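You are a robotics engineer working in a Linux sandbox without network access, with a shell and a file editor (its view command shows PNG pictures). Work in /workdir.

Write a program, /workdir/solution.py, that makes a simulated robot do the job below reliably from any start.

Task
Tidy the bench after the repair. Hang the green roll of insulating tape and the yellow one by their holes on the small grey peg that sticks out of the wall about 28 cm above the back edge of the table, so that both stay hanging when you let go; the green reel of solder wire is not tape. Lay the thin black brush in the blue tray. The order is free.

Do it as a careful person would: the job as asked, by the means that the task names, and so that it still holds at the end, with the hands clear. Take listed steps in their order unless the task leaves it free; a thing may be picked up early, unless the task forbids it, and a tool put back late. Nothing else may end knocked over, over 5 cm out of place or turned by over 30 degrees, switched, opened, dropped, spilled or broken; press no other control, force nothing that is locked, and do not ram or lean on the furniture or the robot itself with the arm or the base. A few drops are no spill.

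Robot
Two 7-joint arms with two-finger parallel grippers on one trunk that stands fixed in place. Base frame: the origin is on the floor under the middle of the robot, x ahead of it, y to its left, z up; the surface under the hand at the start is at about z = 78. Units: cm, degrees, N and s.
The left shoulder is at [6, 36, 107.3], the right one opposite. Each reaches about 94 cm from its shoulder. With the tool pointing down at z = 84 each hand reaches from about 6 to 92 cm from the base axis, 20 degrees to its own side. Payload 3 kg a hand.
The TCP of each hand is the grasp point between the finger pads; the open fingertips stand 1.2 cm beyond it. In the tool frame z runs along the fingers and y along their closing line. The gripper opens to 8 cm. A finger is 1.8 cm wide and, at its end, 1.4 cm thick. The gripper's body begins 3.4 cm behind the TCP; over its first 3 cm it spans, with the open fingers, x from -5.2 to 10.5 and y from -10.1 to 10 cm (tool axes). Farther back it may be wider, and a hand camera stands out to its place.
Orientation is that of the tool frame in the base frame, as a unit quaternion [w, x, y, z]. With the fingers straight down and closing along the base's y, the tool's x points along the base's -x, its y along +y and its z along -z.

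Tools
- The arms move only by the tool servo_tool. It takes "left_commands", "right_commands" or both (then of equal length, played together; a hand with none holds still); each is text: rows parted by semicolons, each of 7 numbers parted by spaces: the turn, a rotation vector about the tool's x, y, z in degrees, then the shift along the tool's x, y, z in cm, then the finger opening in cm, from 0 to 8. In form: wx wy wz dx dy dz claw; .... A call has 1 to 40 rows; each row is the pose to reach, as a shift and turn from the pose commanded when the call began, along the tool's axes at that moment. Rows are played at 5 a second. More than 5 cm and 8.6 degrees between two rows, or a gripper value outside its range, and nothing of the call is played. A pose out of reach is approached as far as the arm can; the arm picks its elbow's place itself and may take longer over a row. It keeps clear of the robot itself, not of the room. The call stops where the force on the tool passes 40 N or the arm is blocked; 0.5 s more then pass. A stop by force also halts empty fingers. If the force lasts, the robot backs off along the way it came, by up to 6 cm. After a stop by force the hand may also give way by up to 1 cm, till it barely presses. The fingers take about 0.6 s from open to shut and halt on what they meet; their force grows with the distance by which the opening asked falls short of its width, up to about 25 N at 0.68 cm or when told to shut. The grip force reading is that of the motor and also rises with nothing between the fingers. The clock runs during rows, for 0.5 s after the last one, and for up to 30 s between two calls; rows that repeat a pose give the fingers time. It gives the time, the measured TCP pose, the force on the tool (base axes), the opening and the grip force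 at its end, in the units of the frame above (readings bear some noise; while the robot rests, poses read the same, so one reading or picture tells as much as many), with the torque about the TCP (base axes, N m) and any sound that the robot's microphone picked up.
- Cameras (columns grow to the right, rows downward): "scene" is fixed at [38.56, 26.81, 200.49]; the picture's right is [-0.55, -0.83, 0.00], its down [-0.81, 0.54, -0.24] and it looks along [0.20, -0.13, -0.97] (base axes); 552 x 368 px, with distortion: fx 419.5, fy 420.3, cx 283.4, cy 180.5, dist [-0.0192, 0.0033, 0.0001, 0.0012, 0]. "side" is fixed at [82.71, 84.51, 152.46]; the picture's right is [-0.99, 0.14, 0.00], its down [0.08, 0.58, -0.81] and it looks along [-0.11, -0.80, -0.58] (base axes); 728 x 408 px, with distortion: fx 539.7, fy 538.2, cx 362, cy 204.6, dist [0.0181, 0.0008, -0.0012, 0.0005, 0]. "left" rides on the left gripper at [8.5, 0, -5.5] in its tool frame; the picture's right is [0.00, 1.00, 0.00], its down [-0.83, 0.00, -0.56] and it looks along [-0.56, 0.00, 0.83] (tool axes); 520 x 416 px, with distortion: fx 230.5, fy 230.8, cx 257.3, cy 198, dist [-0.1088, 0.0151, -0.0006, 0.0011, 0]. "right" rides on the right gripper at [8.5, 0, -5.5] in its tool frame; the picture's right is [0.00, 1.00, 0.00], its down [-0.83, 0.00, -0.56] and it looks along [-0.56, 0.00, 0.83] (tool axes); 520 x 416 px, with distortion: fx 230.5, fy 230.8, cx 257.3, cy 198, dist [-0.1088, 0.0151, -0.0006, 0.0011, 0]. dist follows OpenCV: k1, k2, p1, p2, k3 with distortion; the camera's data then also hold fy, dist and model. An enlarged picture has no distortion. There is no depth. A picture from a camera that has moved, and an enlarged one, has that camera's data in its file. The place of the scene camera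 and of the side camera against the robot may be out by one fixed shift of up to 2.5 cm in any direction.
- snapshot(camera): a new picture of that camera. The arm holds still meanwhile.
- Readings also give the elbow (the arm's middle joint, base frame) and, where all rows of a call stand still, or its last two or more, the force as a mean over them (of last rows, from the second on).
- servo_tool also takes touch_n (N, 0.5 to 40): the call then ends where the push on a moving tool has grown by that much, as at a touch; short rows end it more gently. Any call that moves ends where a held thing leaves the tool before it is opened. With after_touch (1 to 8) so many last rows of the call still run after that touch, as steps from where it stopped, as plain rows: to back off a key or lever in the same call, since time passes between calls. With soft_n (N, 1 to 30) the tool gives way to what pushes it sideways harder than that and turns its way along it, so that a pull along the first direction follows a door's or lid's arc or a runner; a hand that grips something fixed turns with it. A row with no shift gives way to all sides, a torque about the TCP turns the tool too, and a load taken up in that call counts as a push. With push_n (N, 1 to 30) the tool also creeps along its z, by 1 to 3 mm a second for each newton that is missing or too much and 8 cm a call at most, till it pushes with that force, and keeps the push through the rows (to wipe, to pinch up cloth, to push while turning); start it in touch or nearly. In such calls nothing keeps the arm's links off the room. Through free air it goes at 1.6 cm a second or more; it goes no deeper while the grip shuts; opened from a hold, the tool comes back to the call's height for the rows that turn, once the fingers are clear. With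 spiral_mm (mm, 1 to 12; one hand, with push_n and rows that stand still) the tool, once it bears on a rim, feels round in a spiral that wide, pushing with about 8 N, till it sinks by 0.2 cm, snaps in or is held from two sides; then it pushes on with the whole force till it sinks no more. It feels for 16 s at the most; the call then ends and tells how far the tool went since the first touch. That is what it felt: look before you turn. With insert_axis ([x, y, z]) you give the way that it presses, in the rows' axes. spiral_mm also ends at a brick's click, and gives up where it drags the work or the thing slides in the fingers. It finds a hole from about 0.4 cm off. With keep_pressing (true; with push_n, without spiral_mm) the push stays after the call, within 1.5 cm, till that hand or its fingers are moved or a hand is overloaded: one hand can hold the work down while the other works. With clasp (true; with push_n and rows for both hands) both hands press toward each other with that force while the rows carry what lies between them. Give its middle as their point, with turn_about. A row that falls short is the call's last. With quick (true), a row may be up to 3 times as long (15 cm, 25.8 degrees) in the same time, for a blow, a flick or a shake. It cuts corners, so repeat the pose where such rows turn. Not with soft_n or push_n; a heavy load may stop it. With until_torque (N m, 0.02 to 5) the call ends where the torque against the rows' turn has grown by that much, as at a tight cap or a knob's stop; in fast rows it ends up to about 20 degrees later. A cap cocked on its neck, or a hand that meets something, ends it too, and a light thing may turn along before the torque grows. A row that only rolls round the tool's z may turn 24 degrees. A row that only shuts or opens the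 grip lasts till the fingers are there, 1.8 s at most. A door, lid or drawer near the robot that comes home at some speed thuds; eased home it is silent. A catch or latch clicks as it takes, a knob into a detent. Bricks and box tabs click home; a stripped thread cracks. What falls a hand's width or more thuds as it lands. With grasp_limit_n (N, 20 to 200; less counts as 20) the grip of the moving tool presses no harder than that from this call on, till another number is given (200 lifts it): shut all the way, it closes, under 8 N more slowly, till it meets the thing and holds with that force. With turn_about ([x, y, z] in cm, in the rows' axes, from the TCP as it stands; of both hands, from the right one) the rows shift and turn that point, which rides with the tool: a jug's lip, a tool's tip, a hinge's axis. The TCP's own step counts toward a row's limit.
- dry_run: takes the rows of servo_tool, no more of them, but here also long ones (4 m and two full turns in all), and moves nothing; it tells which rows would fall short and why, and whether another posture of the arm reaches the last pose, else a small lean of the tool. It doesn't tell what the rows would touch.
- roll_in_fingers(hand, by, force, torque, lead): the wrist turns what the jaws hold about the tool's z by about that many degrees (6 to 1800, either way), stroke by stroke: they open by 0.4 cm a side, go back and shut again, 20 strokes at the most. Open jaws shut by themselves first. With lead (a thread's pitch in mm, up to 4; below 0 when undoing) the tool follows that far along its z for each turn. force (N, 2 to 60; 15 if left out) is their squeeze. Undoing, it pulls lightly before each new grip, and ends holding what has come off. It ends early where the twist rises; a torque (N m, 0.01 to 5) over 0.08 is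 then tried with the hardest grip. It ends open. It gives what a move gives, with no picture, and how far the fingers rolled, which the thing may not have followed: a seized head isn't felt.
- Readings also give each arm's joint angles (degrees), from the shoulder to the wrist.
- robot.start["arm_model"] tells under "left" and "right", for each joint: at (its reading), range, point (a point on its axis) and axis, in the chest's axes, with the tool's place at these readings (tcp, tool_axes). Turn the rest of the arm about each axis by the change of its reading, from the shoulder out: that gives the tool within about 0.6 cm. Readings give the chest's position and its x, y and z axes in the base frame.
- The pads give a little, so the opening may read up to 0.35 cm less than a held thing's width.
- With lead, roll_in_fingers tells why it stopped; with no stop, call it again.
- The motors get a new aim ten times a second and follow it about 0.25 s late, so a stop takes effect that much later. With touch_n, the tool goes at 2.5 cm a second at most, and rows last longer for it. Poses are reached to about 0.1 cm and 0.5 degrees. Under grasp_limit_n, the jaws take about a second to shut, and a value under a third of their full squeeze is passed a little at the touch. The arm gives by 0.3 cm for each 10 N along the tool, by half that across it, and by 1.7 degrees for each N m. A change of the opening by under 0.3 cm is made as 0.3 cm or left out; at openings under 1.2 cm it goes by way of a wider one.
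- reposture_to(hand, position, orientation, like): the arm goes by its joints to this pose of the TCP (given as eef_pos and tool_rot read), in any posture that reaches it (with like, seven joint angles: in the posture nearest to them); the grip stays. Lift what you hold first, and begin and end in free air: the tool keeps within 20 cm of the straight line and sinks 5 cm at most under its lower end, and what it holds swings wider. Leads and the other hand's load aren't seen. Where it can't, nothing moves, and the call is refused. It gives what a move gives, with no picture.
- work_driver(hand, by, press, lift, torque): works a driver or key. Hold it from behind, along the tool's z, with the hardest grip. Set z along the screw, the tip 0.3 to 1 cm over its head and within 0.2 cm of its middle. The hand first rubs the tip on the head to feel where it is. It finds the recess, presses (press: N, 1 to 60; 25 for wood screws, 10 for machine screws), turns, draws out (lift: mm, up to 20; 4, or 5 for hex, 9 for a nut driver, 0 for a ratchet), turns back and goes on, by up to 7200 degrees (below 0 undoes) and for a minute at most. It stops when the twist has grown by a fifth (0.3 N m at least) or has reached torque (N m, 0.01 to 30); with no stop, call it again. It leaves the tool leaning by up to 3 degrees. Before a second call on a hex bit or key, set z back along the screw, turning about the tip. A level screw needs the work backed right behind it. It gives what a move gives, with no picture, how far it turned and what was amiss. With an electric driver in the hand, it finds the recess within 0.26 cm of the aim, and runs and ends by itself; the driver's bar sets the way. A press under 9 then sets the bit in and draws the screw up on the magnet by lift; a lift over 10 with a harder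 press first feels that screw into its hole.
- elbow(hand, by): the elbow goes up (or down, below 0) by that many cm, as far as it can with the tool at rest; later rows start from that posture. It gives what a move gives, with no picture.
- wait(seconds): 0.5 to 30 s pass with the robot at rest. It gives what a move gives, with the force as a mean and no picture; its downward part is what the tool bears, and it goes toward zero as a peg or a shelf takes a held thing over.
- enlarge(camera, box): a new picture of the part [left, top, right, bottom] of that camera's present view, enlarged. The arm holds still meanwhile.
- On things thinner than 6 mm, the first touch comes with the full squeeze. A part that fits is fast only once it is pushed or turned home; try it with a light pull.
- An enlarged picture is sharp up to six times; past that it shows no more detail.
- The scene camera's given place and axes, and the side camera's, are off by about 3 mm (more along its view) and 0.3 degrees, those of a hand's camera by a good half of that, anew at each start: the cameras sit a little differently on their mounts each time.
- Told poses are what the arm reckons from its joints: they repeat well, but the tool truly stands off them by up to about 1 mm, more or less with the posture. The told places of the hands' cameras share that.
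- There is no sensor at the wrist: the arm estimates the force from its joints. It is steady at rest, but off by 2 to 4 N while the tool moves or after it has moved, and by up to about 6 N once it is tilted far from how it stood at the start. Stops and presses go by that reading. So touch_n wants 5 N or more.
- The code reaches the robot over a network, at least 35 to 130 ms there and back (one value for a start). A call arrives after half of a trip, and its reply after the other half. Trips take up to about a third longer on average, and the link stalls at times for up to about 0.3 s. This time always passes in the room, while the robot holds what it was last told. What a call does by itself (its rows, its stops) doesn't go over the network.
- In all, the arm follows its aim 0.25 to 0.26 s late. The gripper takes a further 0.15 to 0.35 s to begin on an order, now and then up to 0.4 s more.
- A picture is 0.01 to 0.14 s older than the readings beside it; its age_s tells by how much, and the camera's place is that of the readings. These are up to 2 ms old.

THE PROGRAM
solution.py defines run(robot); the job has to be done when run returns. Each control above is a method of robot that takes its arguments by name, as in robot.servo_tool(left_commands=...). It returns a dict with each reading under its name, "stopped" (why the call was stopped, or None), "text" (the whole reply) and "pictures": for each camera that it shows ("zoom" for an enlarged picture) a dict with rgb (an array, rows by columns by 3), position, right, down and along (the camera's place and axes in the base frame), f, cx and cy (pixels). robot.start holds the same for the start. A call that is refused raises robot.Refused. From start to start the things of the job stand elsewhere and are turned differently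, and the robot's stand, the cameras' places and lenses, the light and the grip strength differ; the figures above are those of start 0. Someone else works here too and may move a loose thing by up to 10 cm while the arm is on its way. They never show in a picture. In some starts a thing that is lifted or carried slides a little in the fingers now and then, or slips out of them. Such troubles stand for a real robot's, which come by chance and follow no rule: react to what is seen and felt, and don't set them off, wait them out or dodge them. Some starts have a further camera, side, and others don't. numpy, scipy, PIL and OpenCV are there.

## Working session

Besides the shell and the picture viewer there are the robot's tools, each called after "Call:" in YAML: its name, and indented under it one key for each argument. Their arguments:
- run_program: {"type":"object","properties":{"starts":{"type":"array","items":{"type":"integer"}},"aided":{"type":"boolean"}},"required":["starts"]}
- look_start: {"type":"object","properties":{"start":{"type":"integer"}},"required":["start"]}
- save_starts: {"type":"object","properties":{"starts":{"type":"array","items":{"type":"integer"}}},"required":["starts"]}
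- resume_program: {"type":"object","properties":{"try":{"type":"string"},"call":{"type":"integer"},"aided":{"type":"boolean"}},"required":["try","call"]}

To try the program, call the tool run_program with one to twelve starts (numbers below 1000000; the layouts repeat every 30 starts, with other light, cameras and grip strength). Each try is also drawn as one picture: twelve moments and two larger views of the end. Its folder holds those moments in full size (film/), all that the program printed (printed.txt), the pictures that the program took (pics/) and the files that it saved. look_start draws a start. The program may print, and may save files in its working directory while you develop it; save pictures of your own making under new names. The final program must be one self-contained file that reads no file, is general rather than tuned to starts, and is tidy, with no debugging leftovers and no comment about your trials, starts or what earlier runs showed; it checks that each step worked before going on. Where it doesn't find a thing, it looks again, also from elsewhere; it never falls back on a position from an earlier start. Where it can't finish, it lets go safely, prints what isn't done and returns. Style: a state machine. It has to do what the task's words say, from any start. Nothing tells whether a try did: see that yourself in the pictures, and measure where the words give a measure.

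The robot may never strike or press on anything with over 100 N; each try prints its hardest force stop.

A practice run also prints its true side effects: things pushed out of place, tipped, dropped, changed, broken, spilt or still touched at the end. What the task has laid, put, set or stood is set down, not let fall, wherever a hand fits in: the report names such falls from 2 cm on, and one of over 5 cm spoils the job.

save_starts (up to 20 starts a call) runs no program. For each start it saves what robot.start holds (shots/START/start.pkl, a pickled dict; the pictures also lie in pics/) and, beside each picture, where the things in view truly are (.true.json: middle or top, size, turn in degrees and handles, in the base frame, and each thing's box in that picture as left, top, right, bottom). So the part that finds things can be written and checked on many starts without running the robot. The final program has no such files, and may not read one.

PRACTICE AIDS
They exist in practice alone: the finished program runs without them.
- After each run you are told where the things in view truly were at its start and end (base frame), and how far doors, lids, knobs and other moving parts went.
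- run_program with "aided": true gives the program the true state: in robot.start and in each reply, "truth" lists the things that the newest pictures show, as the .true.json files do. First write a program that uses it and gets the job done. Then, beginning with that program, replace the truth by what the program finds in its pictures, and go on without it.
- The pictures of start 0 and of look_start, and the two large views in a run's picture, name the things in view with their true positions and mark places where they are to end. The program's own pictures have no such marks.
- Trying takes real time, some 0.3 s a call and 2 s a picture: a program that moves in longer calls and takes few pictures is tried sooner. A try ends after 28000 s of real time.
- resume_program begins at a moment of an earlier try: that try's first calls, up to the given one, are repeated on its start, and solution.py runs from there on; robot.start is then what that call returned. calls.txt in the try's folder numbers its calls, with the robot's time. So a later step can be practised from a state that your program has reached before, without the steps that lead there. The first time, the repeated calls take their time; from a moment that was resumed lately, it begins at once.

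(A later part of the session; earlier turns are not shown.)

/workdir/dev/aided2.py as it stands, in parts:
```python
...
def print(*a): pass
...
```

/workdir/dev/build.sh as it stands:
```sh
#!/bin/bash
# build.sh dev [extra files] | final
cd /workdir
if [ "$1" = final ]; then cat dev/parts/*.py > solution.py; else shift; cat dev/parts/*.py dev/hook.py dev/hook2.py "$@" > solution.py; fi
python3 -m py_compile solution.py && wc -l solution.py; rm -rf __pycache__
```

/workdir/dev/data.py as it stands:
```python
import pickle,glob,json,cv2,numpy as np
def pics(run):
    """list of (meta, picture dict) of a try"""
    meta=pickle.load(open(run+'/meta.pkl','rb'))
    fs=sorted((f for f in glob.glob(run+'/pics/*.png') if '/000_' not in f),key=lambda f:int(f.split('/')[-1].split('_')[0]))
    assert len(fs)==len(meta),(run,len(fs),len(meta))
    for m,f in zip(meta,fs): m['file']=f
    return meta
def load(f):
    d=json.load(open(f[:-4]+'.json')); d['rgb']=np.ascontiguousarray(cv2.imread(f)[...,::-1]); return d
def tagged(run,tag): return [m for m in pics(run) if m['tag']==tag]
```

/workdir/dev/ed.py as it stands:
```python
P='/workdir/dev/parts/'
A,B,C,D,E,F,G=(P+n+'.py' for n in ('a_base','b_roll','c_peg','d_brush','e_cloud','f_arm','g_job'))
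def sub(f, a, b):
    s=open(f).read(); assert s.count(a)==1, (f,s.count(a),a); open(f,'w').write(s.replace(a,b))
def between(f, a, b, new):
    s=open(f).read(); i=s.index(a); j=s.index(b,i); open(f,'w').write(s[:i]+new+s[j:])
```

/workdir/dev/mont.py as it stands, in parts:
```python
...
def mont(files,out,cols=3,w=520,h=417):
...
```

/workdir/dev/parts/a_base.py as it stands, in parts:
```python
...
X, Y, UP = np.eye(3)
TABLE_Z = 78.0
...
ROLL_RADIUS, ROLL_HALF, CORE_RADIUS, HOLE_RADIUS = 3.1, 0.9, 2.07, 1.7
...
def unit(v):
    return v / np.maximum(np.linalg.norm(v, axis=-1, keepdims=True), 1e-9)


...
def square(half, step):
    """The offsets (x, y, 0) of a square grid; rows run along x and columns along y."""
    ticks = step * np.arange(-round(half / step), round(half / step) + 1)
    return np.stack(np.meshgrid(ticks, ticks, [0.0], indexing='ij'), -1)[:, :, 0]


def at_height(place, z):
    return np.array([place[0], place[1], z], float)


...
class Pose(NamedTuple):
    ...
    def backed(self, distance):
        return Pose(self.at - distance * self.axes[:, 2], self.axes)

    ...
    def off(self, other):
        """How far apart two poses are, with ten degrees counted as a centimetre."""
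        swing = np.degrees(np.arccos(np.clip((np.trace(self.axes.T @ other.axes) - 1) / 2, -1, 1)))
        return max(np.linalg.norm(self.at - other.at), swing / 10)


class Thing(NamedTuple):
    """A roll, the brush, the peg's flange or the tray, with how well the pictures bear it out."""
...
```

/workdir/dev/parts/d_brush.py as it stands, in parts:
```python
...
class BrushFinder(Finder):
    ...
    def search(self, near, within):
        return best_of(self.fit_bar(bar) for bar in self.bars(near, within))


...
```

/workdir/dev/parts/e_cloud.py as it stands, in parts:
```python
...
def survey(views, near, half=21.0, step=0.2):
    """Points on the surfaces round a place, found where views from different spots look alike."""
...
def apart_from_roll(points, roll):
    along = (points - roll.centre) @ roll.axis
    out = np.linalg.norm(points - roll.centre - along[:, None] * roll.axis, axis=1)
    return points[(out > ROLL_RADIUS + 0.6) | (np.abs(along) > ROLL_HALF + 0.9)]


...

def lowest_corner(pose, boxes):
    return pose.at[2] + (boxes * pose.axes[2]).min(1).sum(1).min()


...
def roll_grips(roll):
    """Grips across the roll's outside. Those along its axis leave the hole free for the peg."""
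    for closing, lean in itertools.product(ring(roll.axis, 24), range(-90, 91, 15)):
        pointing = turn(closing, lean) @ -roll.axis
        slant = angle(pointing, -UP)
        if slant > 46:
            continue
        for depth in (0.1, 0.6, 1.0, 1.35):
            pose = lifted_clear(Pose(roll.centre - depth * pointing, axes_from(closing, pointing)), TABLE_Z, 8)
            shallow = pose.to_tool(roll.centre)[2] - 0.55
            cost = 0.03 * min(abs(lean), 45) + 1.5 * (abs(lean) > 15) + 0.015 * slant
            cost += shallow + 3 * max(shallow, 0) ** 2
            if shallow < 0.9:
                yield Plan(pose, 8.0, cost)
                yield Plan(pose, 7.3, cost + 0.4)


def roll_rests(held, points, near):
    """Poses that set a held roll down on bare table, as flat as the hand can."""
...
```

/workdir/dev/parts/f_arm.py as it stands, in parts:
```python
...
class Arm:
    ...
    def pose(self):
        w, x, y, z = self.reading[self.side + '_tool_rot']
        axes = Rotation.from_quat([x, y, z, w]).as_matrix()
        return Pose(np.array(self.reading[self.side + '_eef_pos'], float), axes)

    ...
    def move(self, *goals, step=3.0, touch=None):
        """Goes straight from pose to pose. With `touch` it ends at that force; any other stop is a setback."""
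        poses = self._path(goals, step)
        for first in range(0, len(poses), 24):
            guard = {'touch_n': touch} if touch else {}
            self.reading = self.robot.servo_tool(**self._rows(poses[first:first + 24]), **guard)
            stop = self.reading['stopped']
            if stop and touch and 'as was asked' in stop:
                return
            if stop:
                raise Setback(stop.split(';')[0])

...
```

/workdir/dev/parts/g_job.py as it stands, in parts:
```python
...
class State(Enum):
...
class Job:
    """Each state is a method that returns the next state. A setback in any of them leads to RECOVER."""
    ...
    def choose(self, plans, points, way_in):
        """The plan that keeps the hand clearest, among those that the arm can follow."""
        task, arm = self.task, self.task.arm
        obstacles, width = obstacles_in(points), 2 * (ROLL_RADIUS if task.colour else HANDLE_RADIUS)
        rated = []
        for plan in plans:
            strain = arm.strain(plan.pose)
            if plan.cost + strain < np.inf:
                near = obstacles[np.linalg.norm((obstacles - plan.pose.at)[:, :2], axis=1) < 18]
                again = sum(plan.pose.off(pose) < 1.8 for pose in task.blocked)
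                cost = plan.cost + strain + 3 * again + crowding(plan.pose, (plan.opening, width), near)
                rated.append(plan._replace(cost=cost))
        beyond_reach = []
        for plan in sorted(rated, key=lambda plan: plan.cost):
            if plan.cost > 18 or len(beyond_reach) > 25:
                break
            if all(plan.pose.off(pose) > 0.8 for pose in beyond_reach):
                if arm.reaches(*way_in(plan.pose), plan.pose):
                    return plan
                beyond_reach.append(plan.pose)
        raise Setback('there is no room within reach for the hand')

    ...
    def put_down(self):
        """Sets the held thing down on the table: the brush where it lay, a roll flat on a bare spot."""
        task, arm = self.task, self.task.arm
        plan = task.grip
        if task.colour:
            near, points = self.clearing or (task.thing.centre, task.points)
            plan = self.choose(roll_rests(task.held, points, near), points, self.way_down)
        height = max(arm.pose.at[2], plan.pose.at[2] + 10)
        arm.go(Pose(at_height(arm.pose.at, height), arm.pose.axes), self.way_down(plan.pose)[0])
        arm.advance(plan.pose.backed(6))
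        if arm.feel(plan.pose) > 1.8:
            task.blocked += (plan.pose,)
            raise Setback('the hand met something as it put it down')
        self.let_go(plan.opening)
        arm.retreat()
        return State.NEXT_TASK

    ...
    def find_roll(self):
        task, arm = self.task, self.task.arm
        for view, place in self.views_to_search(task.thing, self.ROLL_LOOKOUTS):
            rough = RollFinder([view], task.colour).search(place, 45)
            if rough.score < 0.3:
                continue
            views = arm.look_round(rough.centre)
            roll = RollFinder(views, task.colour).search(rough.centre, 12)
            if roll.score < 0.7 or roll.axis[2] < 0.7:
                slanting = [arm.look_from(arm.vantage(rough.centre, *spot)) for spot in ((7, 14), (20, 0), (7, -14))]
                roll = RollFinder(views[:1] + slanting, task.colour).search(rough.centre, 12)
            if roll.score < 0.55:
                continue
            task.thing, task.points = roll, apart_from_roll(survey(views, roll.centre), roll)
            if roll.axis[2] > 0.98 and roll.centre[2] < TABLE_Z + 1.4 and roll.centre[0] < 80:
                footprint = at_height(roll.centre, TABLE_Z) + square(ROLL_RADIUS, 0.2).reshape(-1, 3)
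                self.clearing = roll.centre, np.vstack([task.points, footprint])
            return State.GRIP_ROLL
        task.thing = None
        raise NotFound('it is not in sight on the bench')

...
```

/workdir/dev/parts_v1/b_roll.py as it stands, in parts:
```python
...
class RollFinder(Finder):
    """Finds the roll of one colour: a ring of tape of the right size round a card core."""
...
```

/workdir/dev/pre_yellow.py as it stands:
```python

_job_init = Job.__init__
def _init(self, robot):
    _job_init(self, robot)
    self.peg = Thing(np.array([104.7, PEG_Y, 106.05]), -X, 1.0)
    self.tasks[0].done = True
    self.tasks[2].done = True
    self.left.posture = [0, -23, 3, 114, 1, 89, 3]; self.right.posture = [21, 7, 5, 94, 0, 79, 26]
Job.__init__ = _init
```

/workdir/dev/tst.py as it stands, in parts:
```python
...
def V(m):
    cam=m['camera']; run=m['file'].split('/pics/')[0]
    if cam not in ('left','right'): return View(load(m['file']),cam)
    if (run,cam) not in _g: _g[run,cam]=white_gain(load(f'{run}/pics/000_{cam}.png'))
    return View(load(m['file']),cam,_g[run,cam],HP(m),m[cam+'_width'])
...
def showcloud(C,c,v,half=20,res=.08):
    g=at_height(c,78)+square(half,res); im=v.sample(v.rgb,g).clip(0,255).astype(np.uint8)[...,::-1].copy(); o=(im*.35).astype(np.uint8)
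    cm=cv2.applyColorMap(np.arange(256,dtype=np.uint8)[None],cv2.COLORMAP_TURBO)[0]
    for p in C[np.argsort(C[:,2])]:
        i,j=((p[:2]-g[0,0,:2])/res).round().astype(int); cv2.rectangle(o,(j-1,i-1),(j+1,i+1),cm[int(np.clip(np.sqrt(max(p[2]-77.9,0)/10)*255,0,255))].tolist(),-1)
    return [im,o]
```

View /workdir/runs/009_start15/film.png

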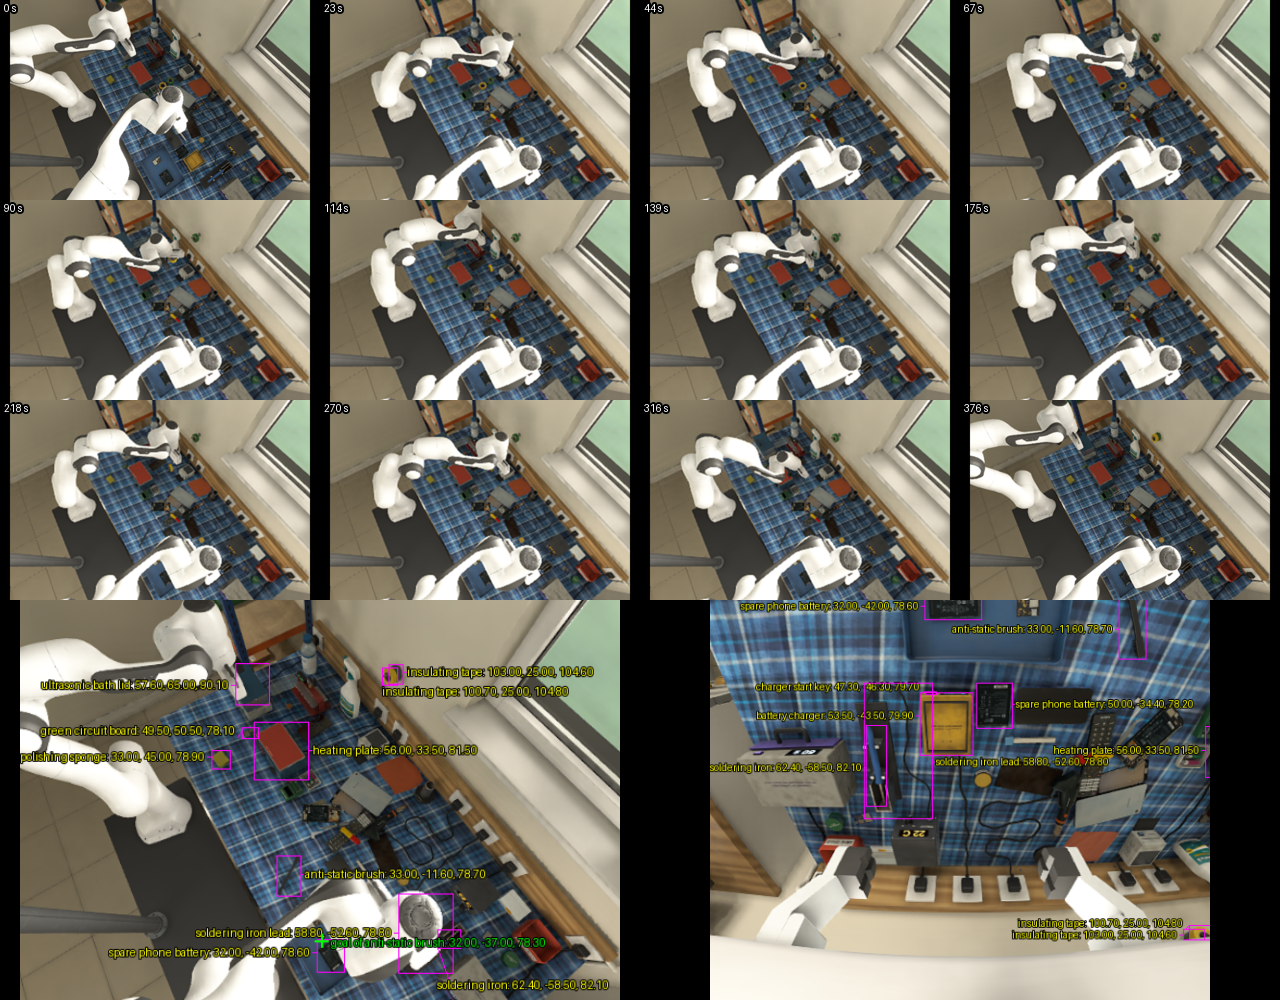

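```bash
cd /workdir; python3 - <<'EOF'
exec(open('/workdir/dev/ed.py').read())
sub(F,"if stop and touch and 'as was asked' in stop:","if stop and touch and 'the force on the tool' in stop:")
sub(F,'''With `touch` it ends at that force; any other stop is a setback.''','''With `touch` it may end at that force; other stops are setbacks.''')
sub(E,"for depth in (0.1, 0.6, 1.0, 1.35):","for depth in (0.3, 0.6, 1.0, 1.35):")
sub(E,'''def lowest_corner(''','''def vacated(points, place):
    """The surfaces once the roll has left this place, with a block wherever the survey found nothing."""
    points = np.vstack([points, at_height(place, TABLE_Z) + square(ROLL_RADIUS, 0.2).reshape(-1, 3)])
    cells = at_height(place, TABLE_Z + 8) + square(27, 0.6).reshape(-1, 3)
    return np.vstack([points, cells[cKDTree(points[:, :2]).query(cells[:, :2])[0] > 2.0]])


def lowest_corner(''')
between(G,"            if roll.axis[2] > 0.98 and roll.centre[2]","            return State.GRIP_ROLL",'''            lies_well = roll.axis[2] > 0.98 and roll.centre[2] < TABLE_Z + 1.4 and roll.centre[0] < 80
            if lies_well or not self.clearing:
                self.clearing = roll.centre, vacated(task.points, roll.centre)
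''')
sub(G,"near, points = self.clearing or (task.thing.centre, task.points)","near, points = self.clearing")
sub(G,"again = sum(plan.pose.off(pose) < 1.8 for pose in task.blocked)","again = sum(max(4 - plan.pose.off(pose), 0) for pose in task.blocked)")
sub(G,"cost = plan.cost + strain + 3 * again + crowding","cost = plan.cost + strain + again + crowding")
EOF
cat > /tmp/t1.py <<'EOF'
exec(open('/workdir/dev/tst.py').read())
class R:
    start={'left_joint angles':0,'right_joint angles':0}
    Refused=KeyError
ims=[]
for run,sl in (('009_start15',slice(1,6)),('008_start15',slice(1,6)),('008_start15',slice(7,12))):
    M=[m for m in pics('/workdir/runs/'+run) if m['tag']=='find_roll' and m['name']=='snapshot'][sl]
    vs=[V(m) for m in M]
    if run[:3]=='009': vs=vs[::-1]
    col='green' if run[:3]=='008' and sl.start==1 else 'yellow'
    roll=RollFinder(vs,col).search(np.array([75,20,79.]),14); print(roll)
    P=vacated(apart_from_roll(survey(vs,roll.centre),roll),roll.centre)
    ims+=showcloud(P,roll.centre,vs[0],half=24)
    J=Job(R); J.task=J.tasks[1]; J.left.reaches=lambda *g: max(p.backed(21).at[0] for p in g)<84
    for held in (Thing(np.array([0,0,.4]),X),Thing(np.array([0,0,1.4]),UP),Thing(np.array([0,0,.6]),unit(X+UP))):
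        t=time.time(); p=J.choose(roll_rests(held,P,roll.centre),P,J.way_down); print('  ',p.pose.at,p.pose.axes[:,2],p.pose.axes[:,0],round(p.cost,2),round(time.time()-t,1))
mont(ims,'/workdir/view/m.png',6,270,270)
EOF
python3 /tmp/t1.py
```

```text
Traceback (most recent call last):
  File "/tmp/t1.py", line 8, in <module>
    vs=[V(m) for m in M]
        ~^^^
  File "<string>", line 11, in V
  File "/workdir/dev/data.py", line 10, in load
    d=json.load(open(f[:-4]+'.json')); d['rgb']=np.ascontiguousarray(cv2.imread(f)[...,::-1]); return d
                ~~~~^^^^^^^^^^^^^^^^
FileNotFoundError: [Errno 2] No such file or directory: '/workdir/runs/009_start15/pics/000_left.json'
```

View /workdir/view/m.png

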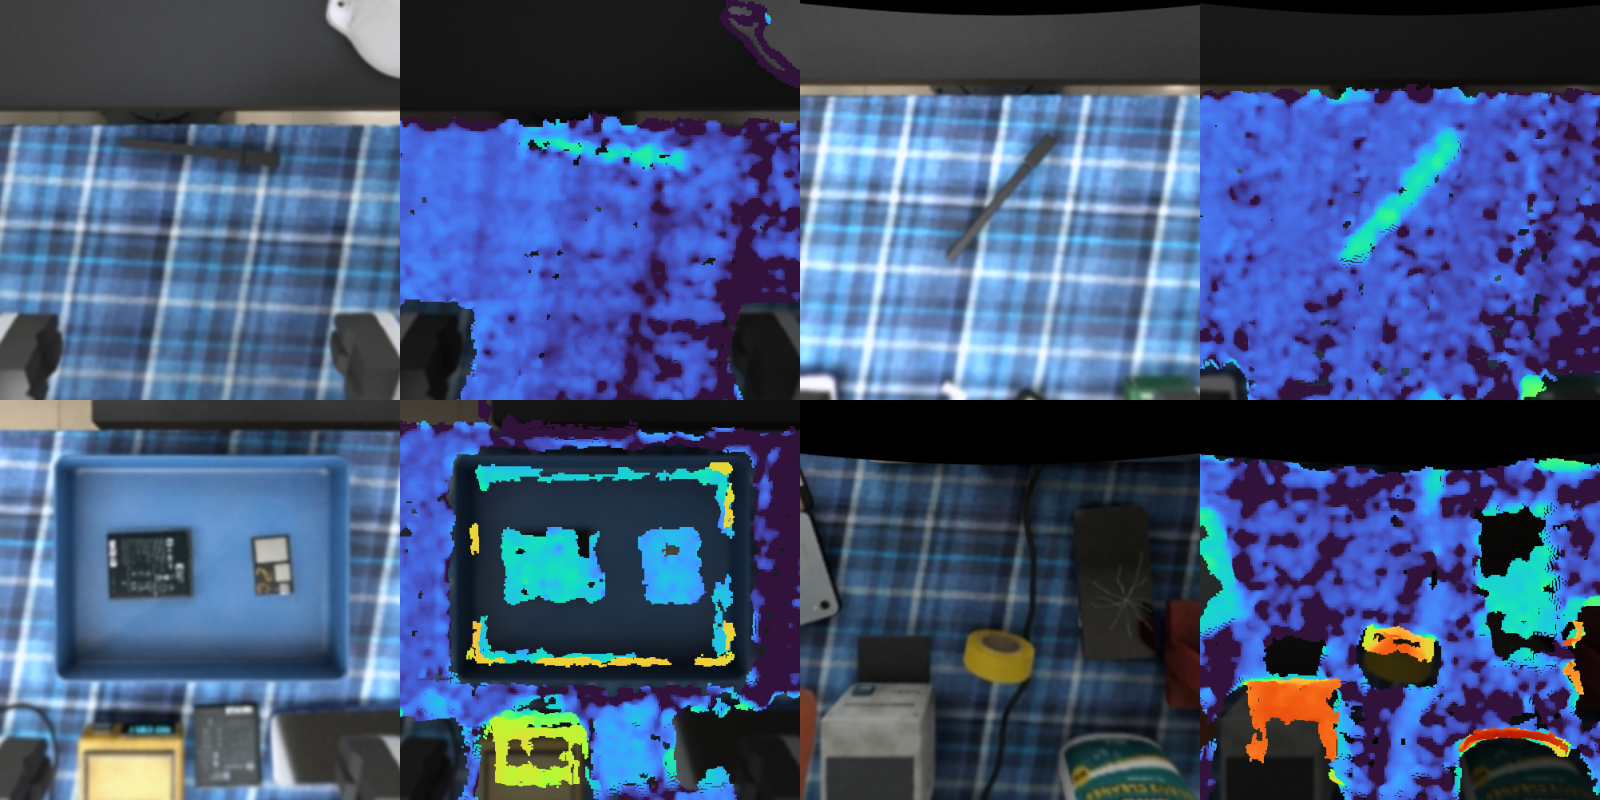

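```bash
cd /workdir; sed -i "s|white_gain(load(f'{run}/pics/000_{cam}.png'))|white_gain(load(sorted(glob.glob(f'{run}/pics/*_{cam}.png'))[0]))|" dev/tst.py; python3 /tmp/t1.py
```

```text
Thing(centre=array([80.81, 25.61, 80.44]), axis=array([-0.98,  0.17,  0.  ]), score=np.float64(0.920356903872497))
   [73.41 20.94 81.63] [-0.25  0.43 -0.87] [-0.43  0.75  0.5 ] 4.19 0.2
   [73.31 24.11 80.45] [ 0.  0. -1.] [-1.  0.  0.] 1.48 0.4
   [73.18 25.53 81.06] [ 0.22  0.13 -0.97] [-0.84 -0.48 -0.26] 3.15 0.2
Thing(centre=array([74.6 , 16.52, 78.9 ]), axis=array([ 0., -0.,  1.]), score=np.float64(1.0))
   [71.7  25.35 81.63] [-0.25  0.43 -0.87] [-0.43  0.75  0.5 ] 4.51 0.2
   [71.6  25.52 80.45] [ 0.  0. -1.] [-0.87  0.5   0.  ] 1.88 0.4
   [72.97 24.1  81.06] [ 0.22 -0.13 -0.97] [-0.84  0.48 -0.26] 3.56 0.2
Thing(centre=array([66.61, 16.04, 78.9 ]), axis=array([ 0., -0.,  1.]), score=np.float64(0.9983696722229612))
   [75.44 21.94 81.63] [ 0.43  0.25 -0.87] [-0.75 -0.43 -0.5 ] 4.25 0.1
   [74.11 23.54 80.45] [ 0.  0. -1.] [-1.  0.  0.] 1.61 0.3
   [75.46 22.04 81.06] [ 0.26  0.   -0.97] [-0.97  0.   -0.26] 3.21 0.2
```

View /workdir/view/m.png

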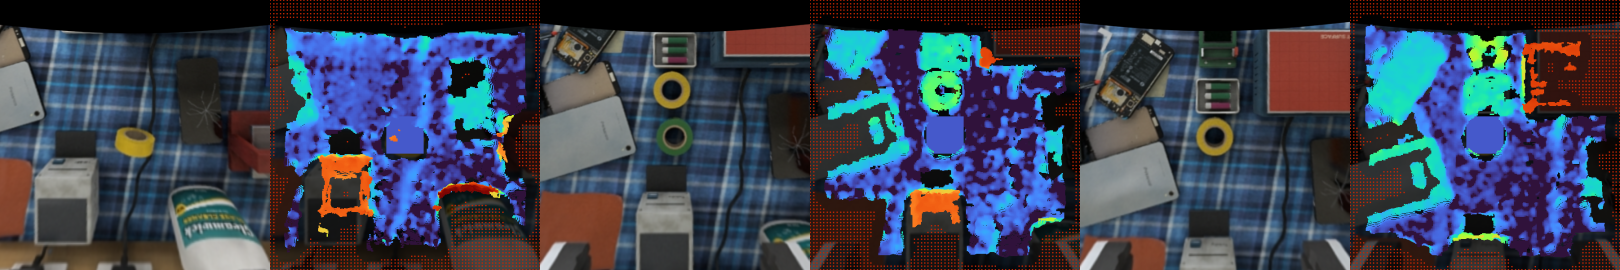

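```bash
cd /workdir; dev/build.sh dev; cat > dev/sm.sh <<'EOF'
#!/bin/bash
# sm.sh runprefix : one-line summaries
for d in /workdir/runs/$1*; do echo "== $(basename $d) $(grep RESULT $d/log.txt) dry=$(grep -c ' dry ' $d/log.txt)"; awk '/^STATE/{s=$2} /^   (peg|tray|found)/{printf "%s %s | ", $1, $NF} /^   plan/{printf "c%s | ", $NF} /^   see/{for(i=1;i<=NF;i++) if($i=="tool") printf "%s ", $(i-1)} /SETBACK/{printf "!! "} END{print ""}' $d/log.txt; done
EOF
chmod +x dev/sm.sh
```

```text
1429 solution.py
```

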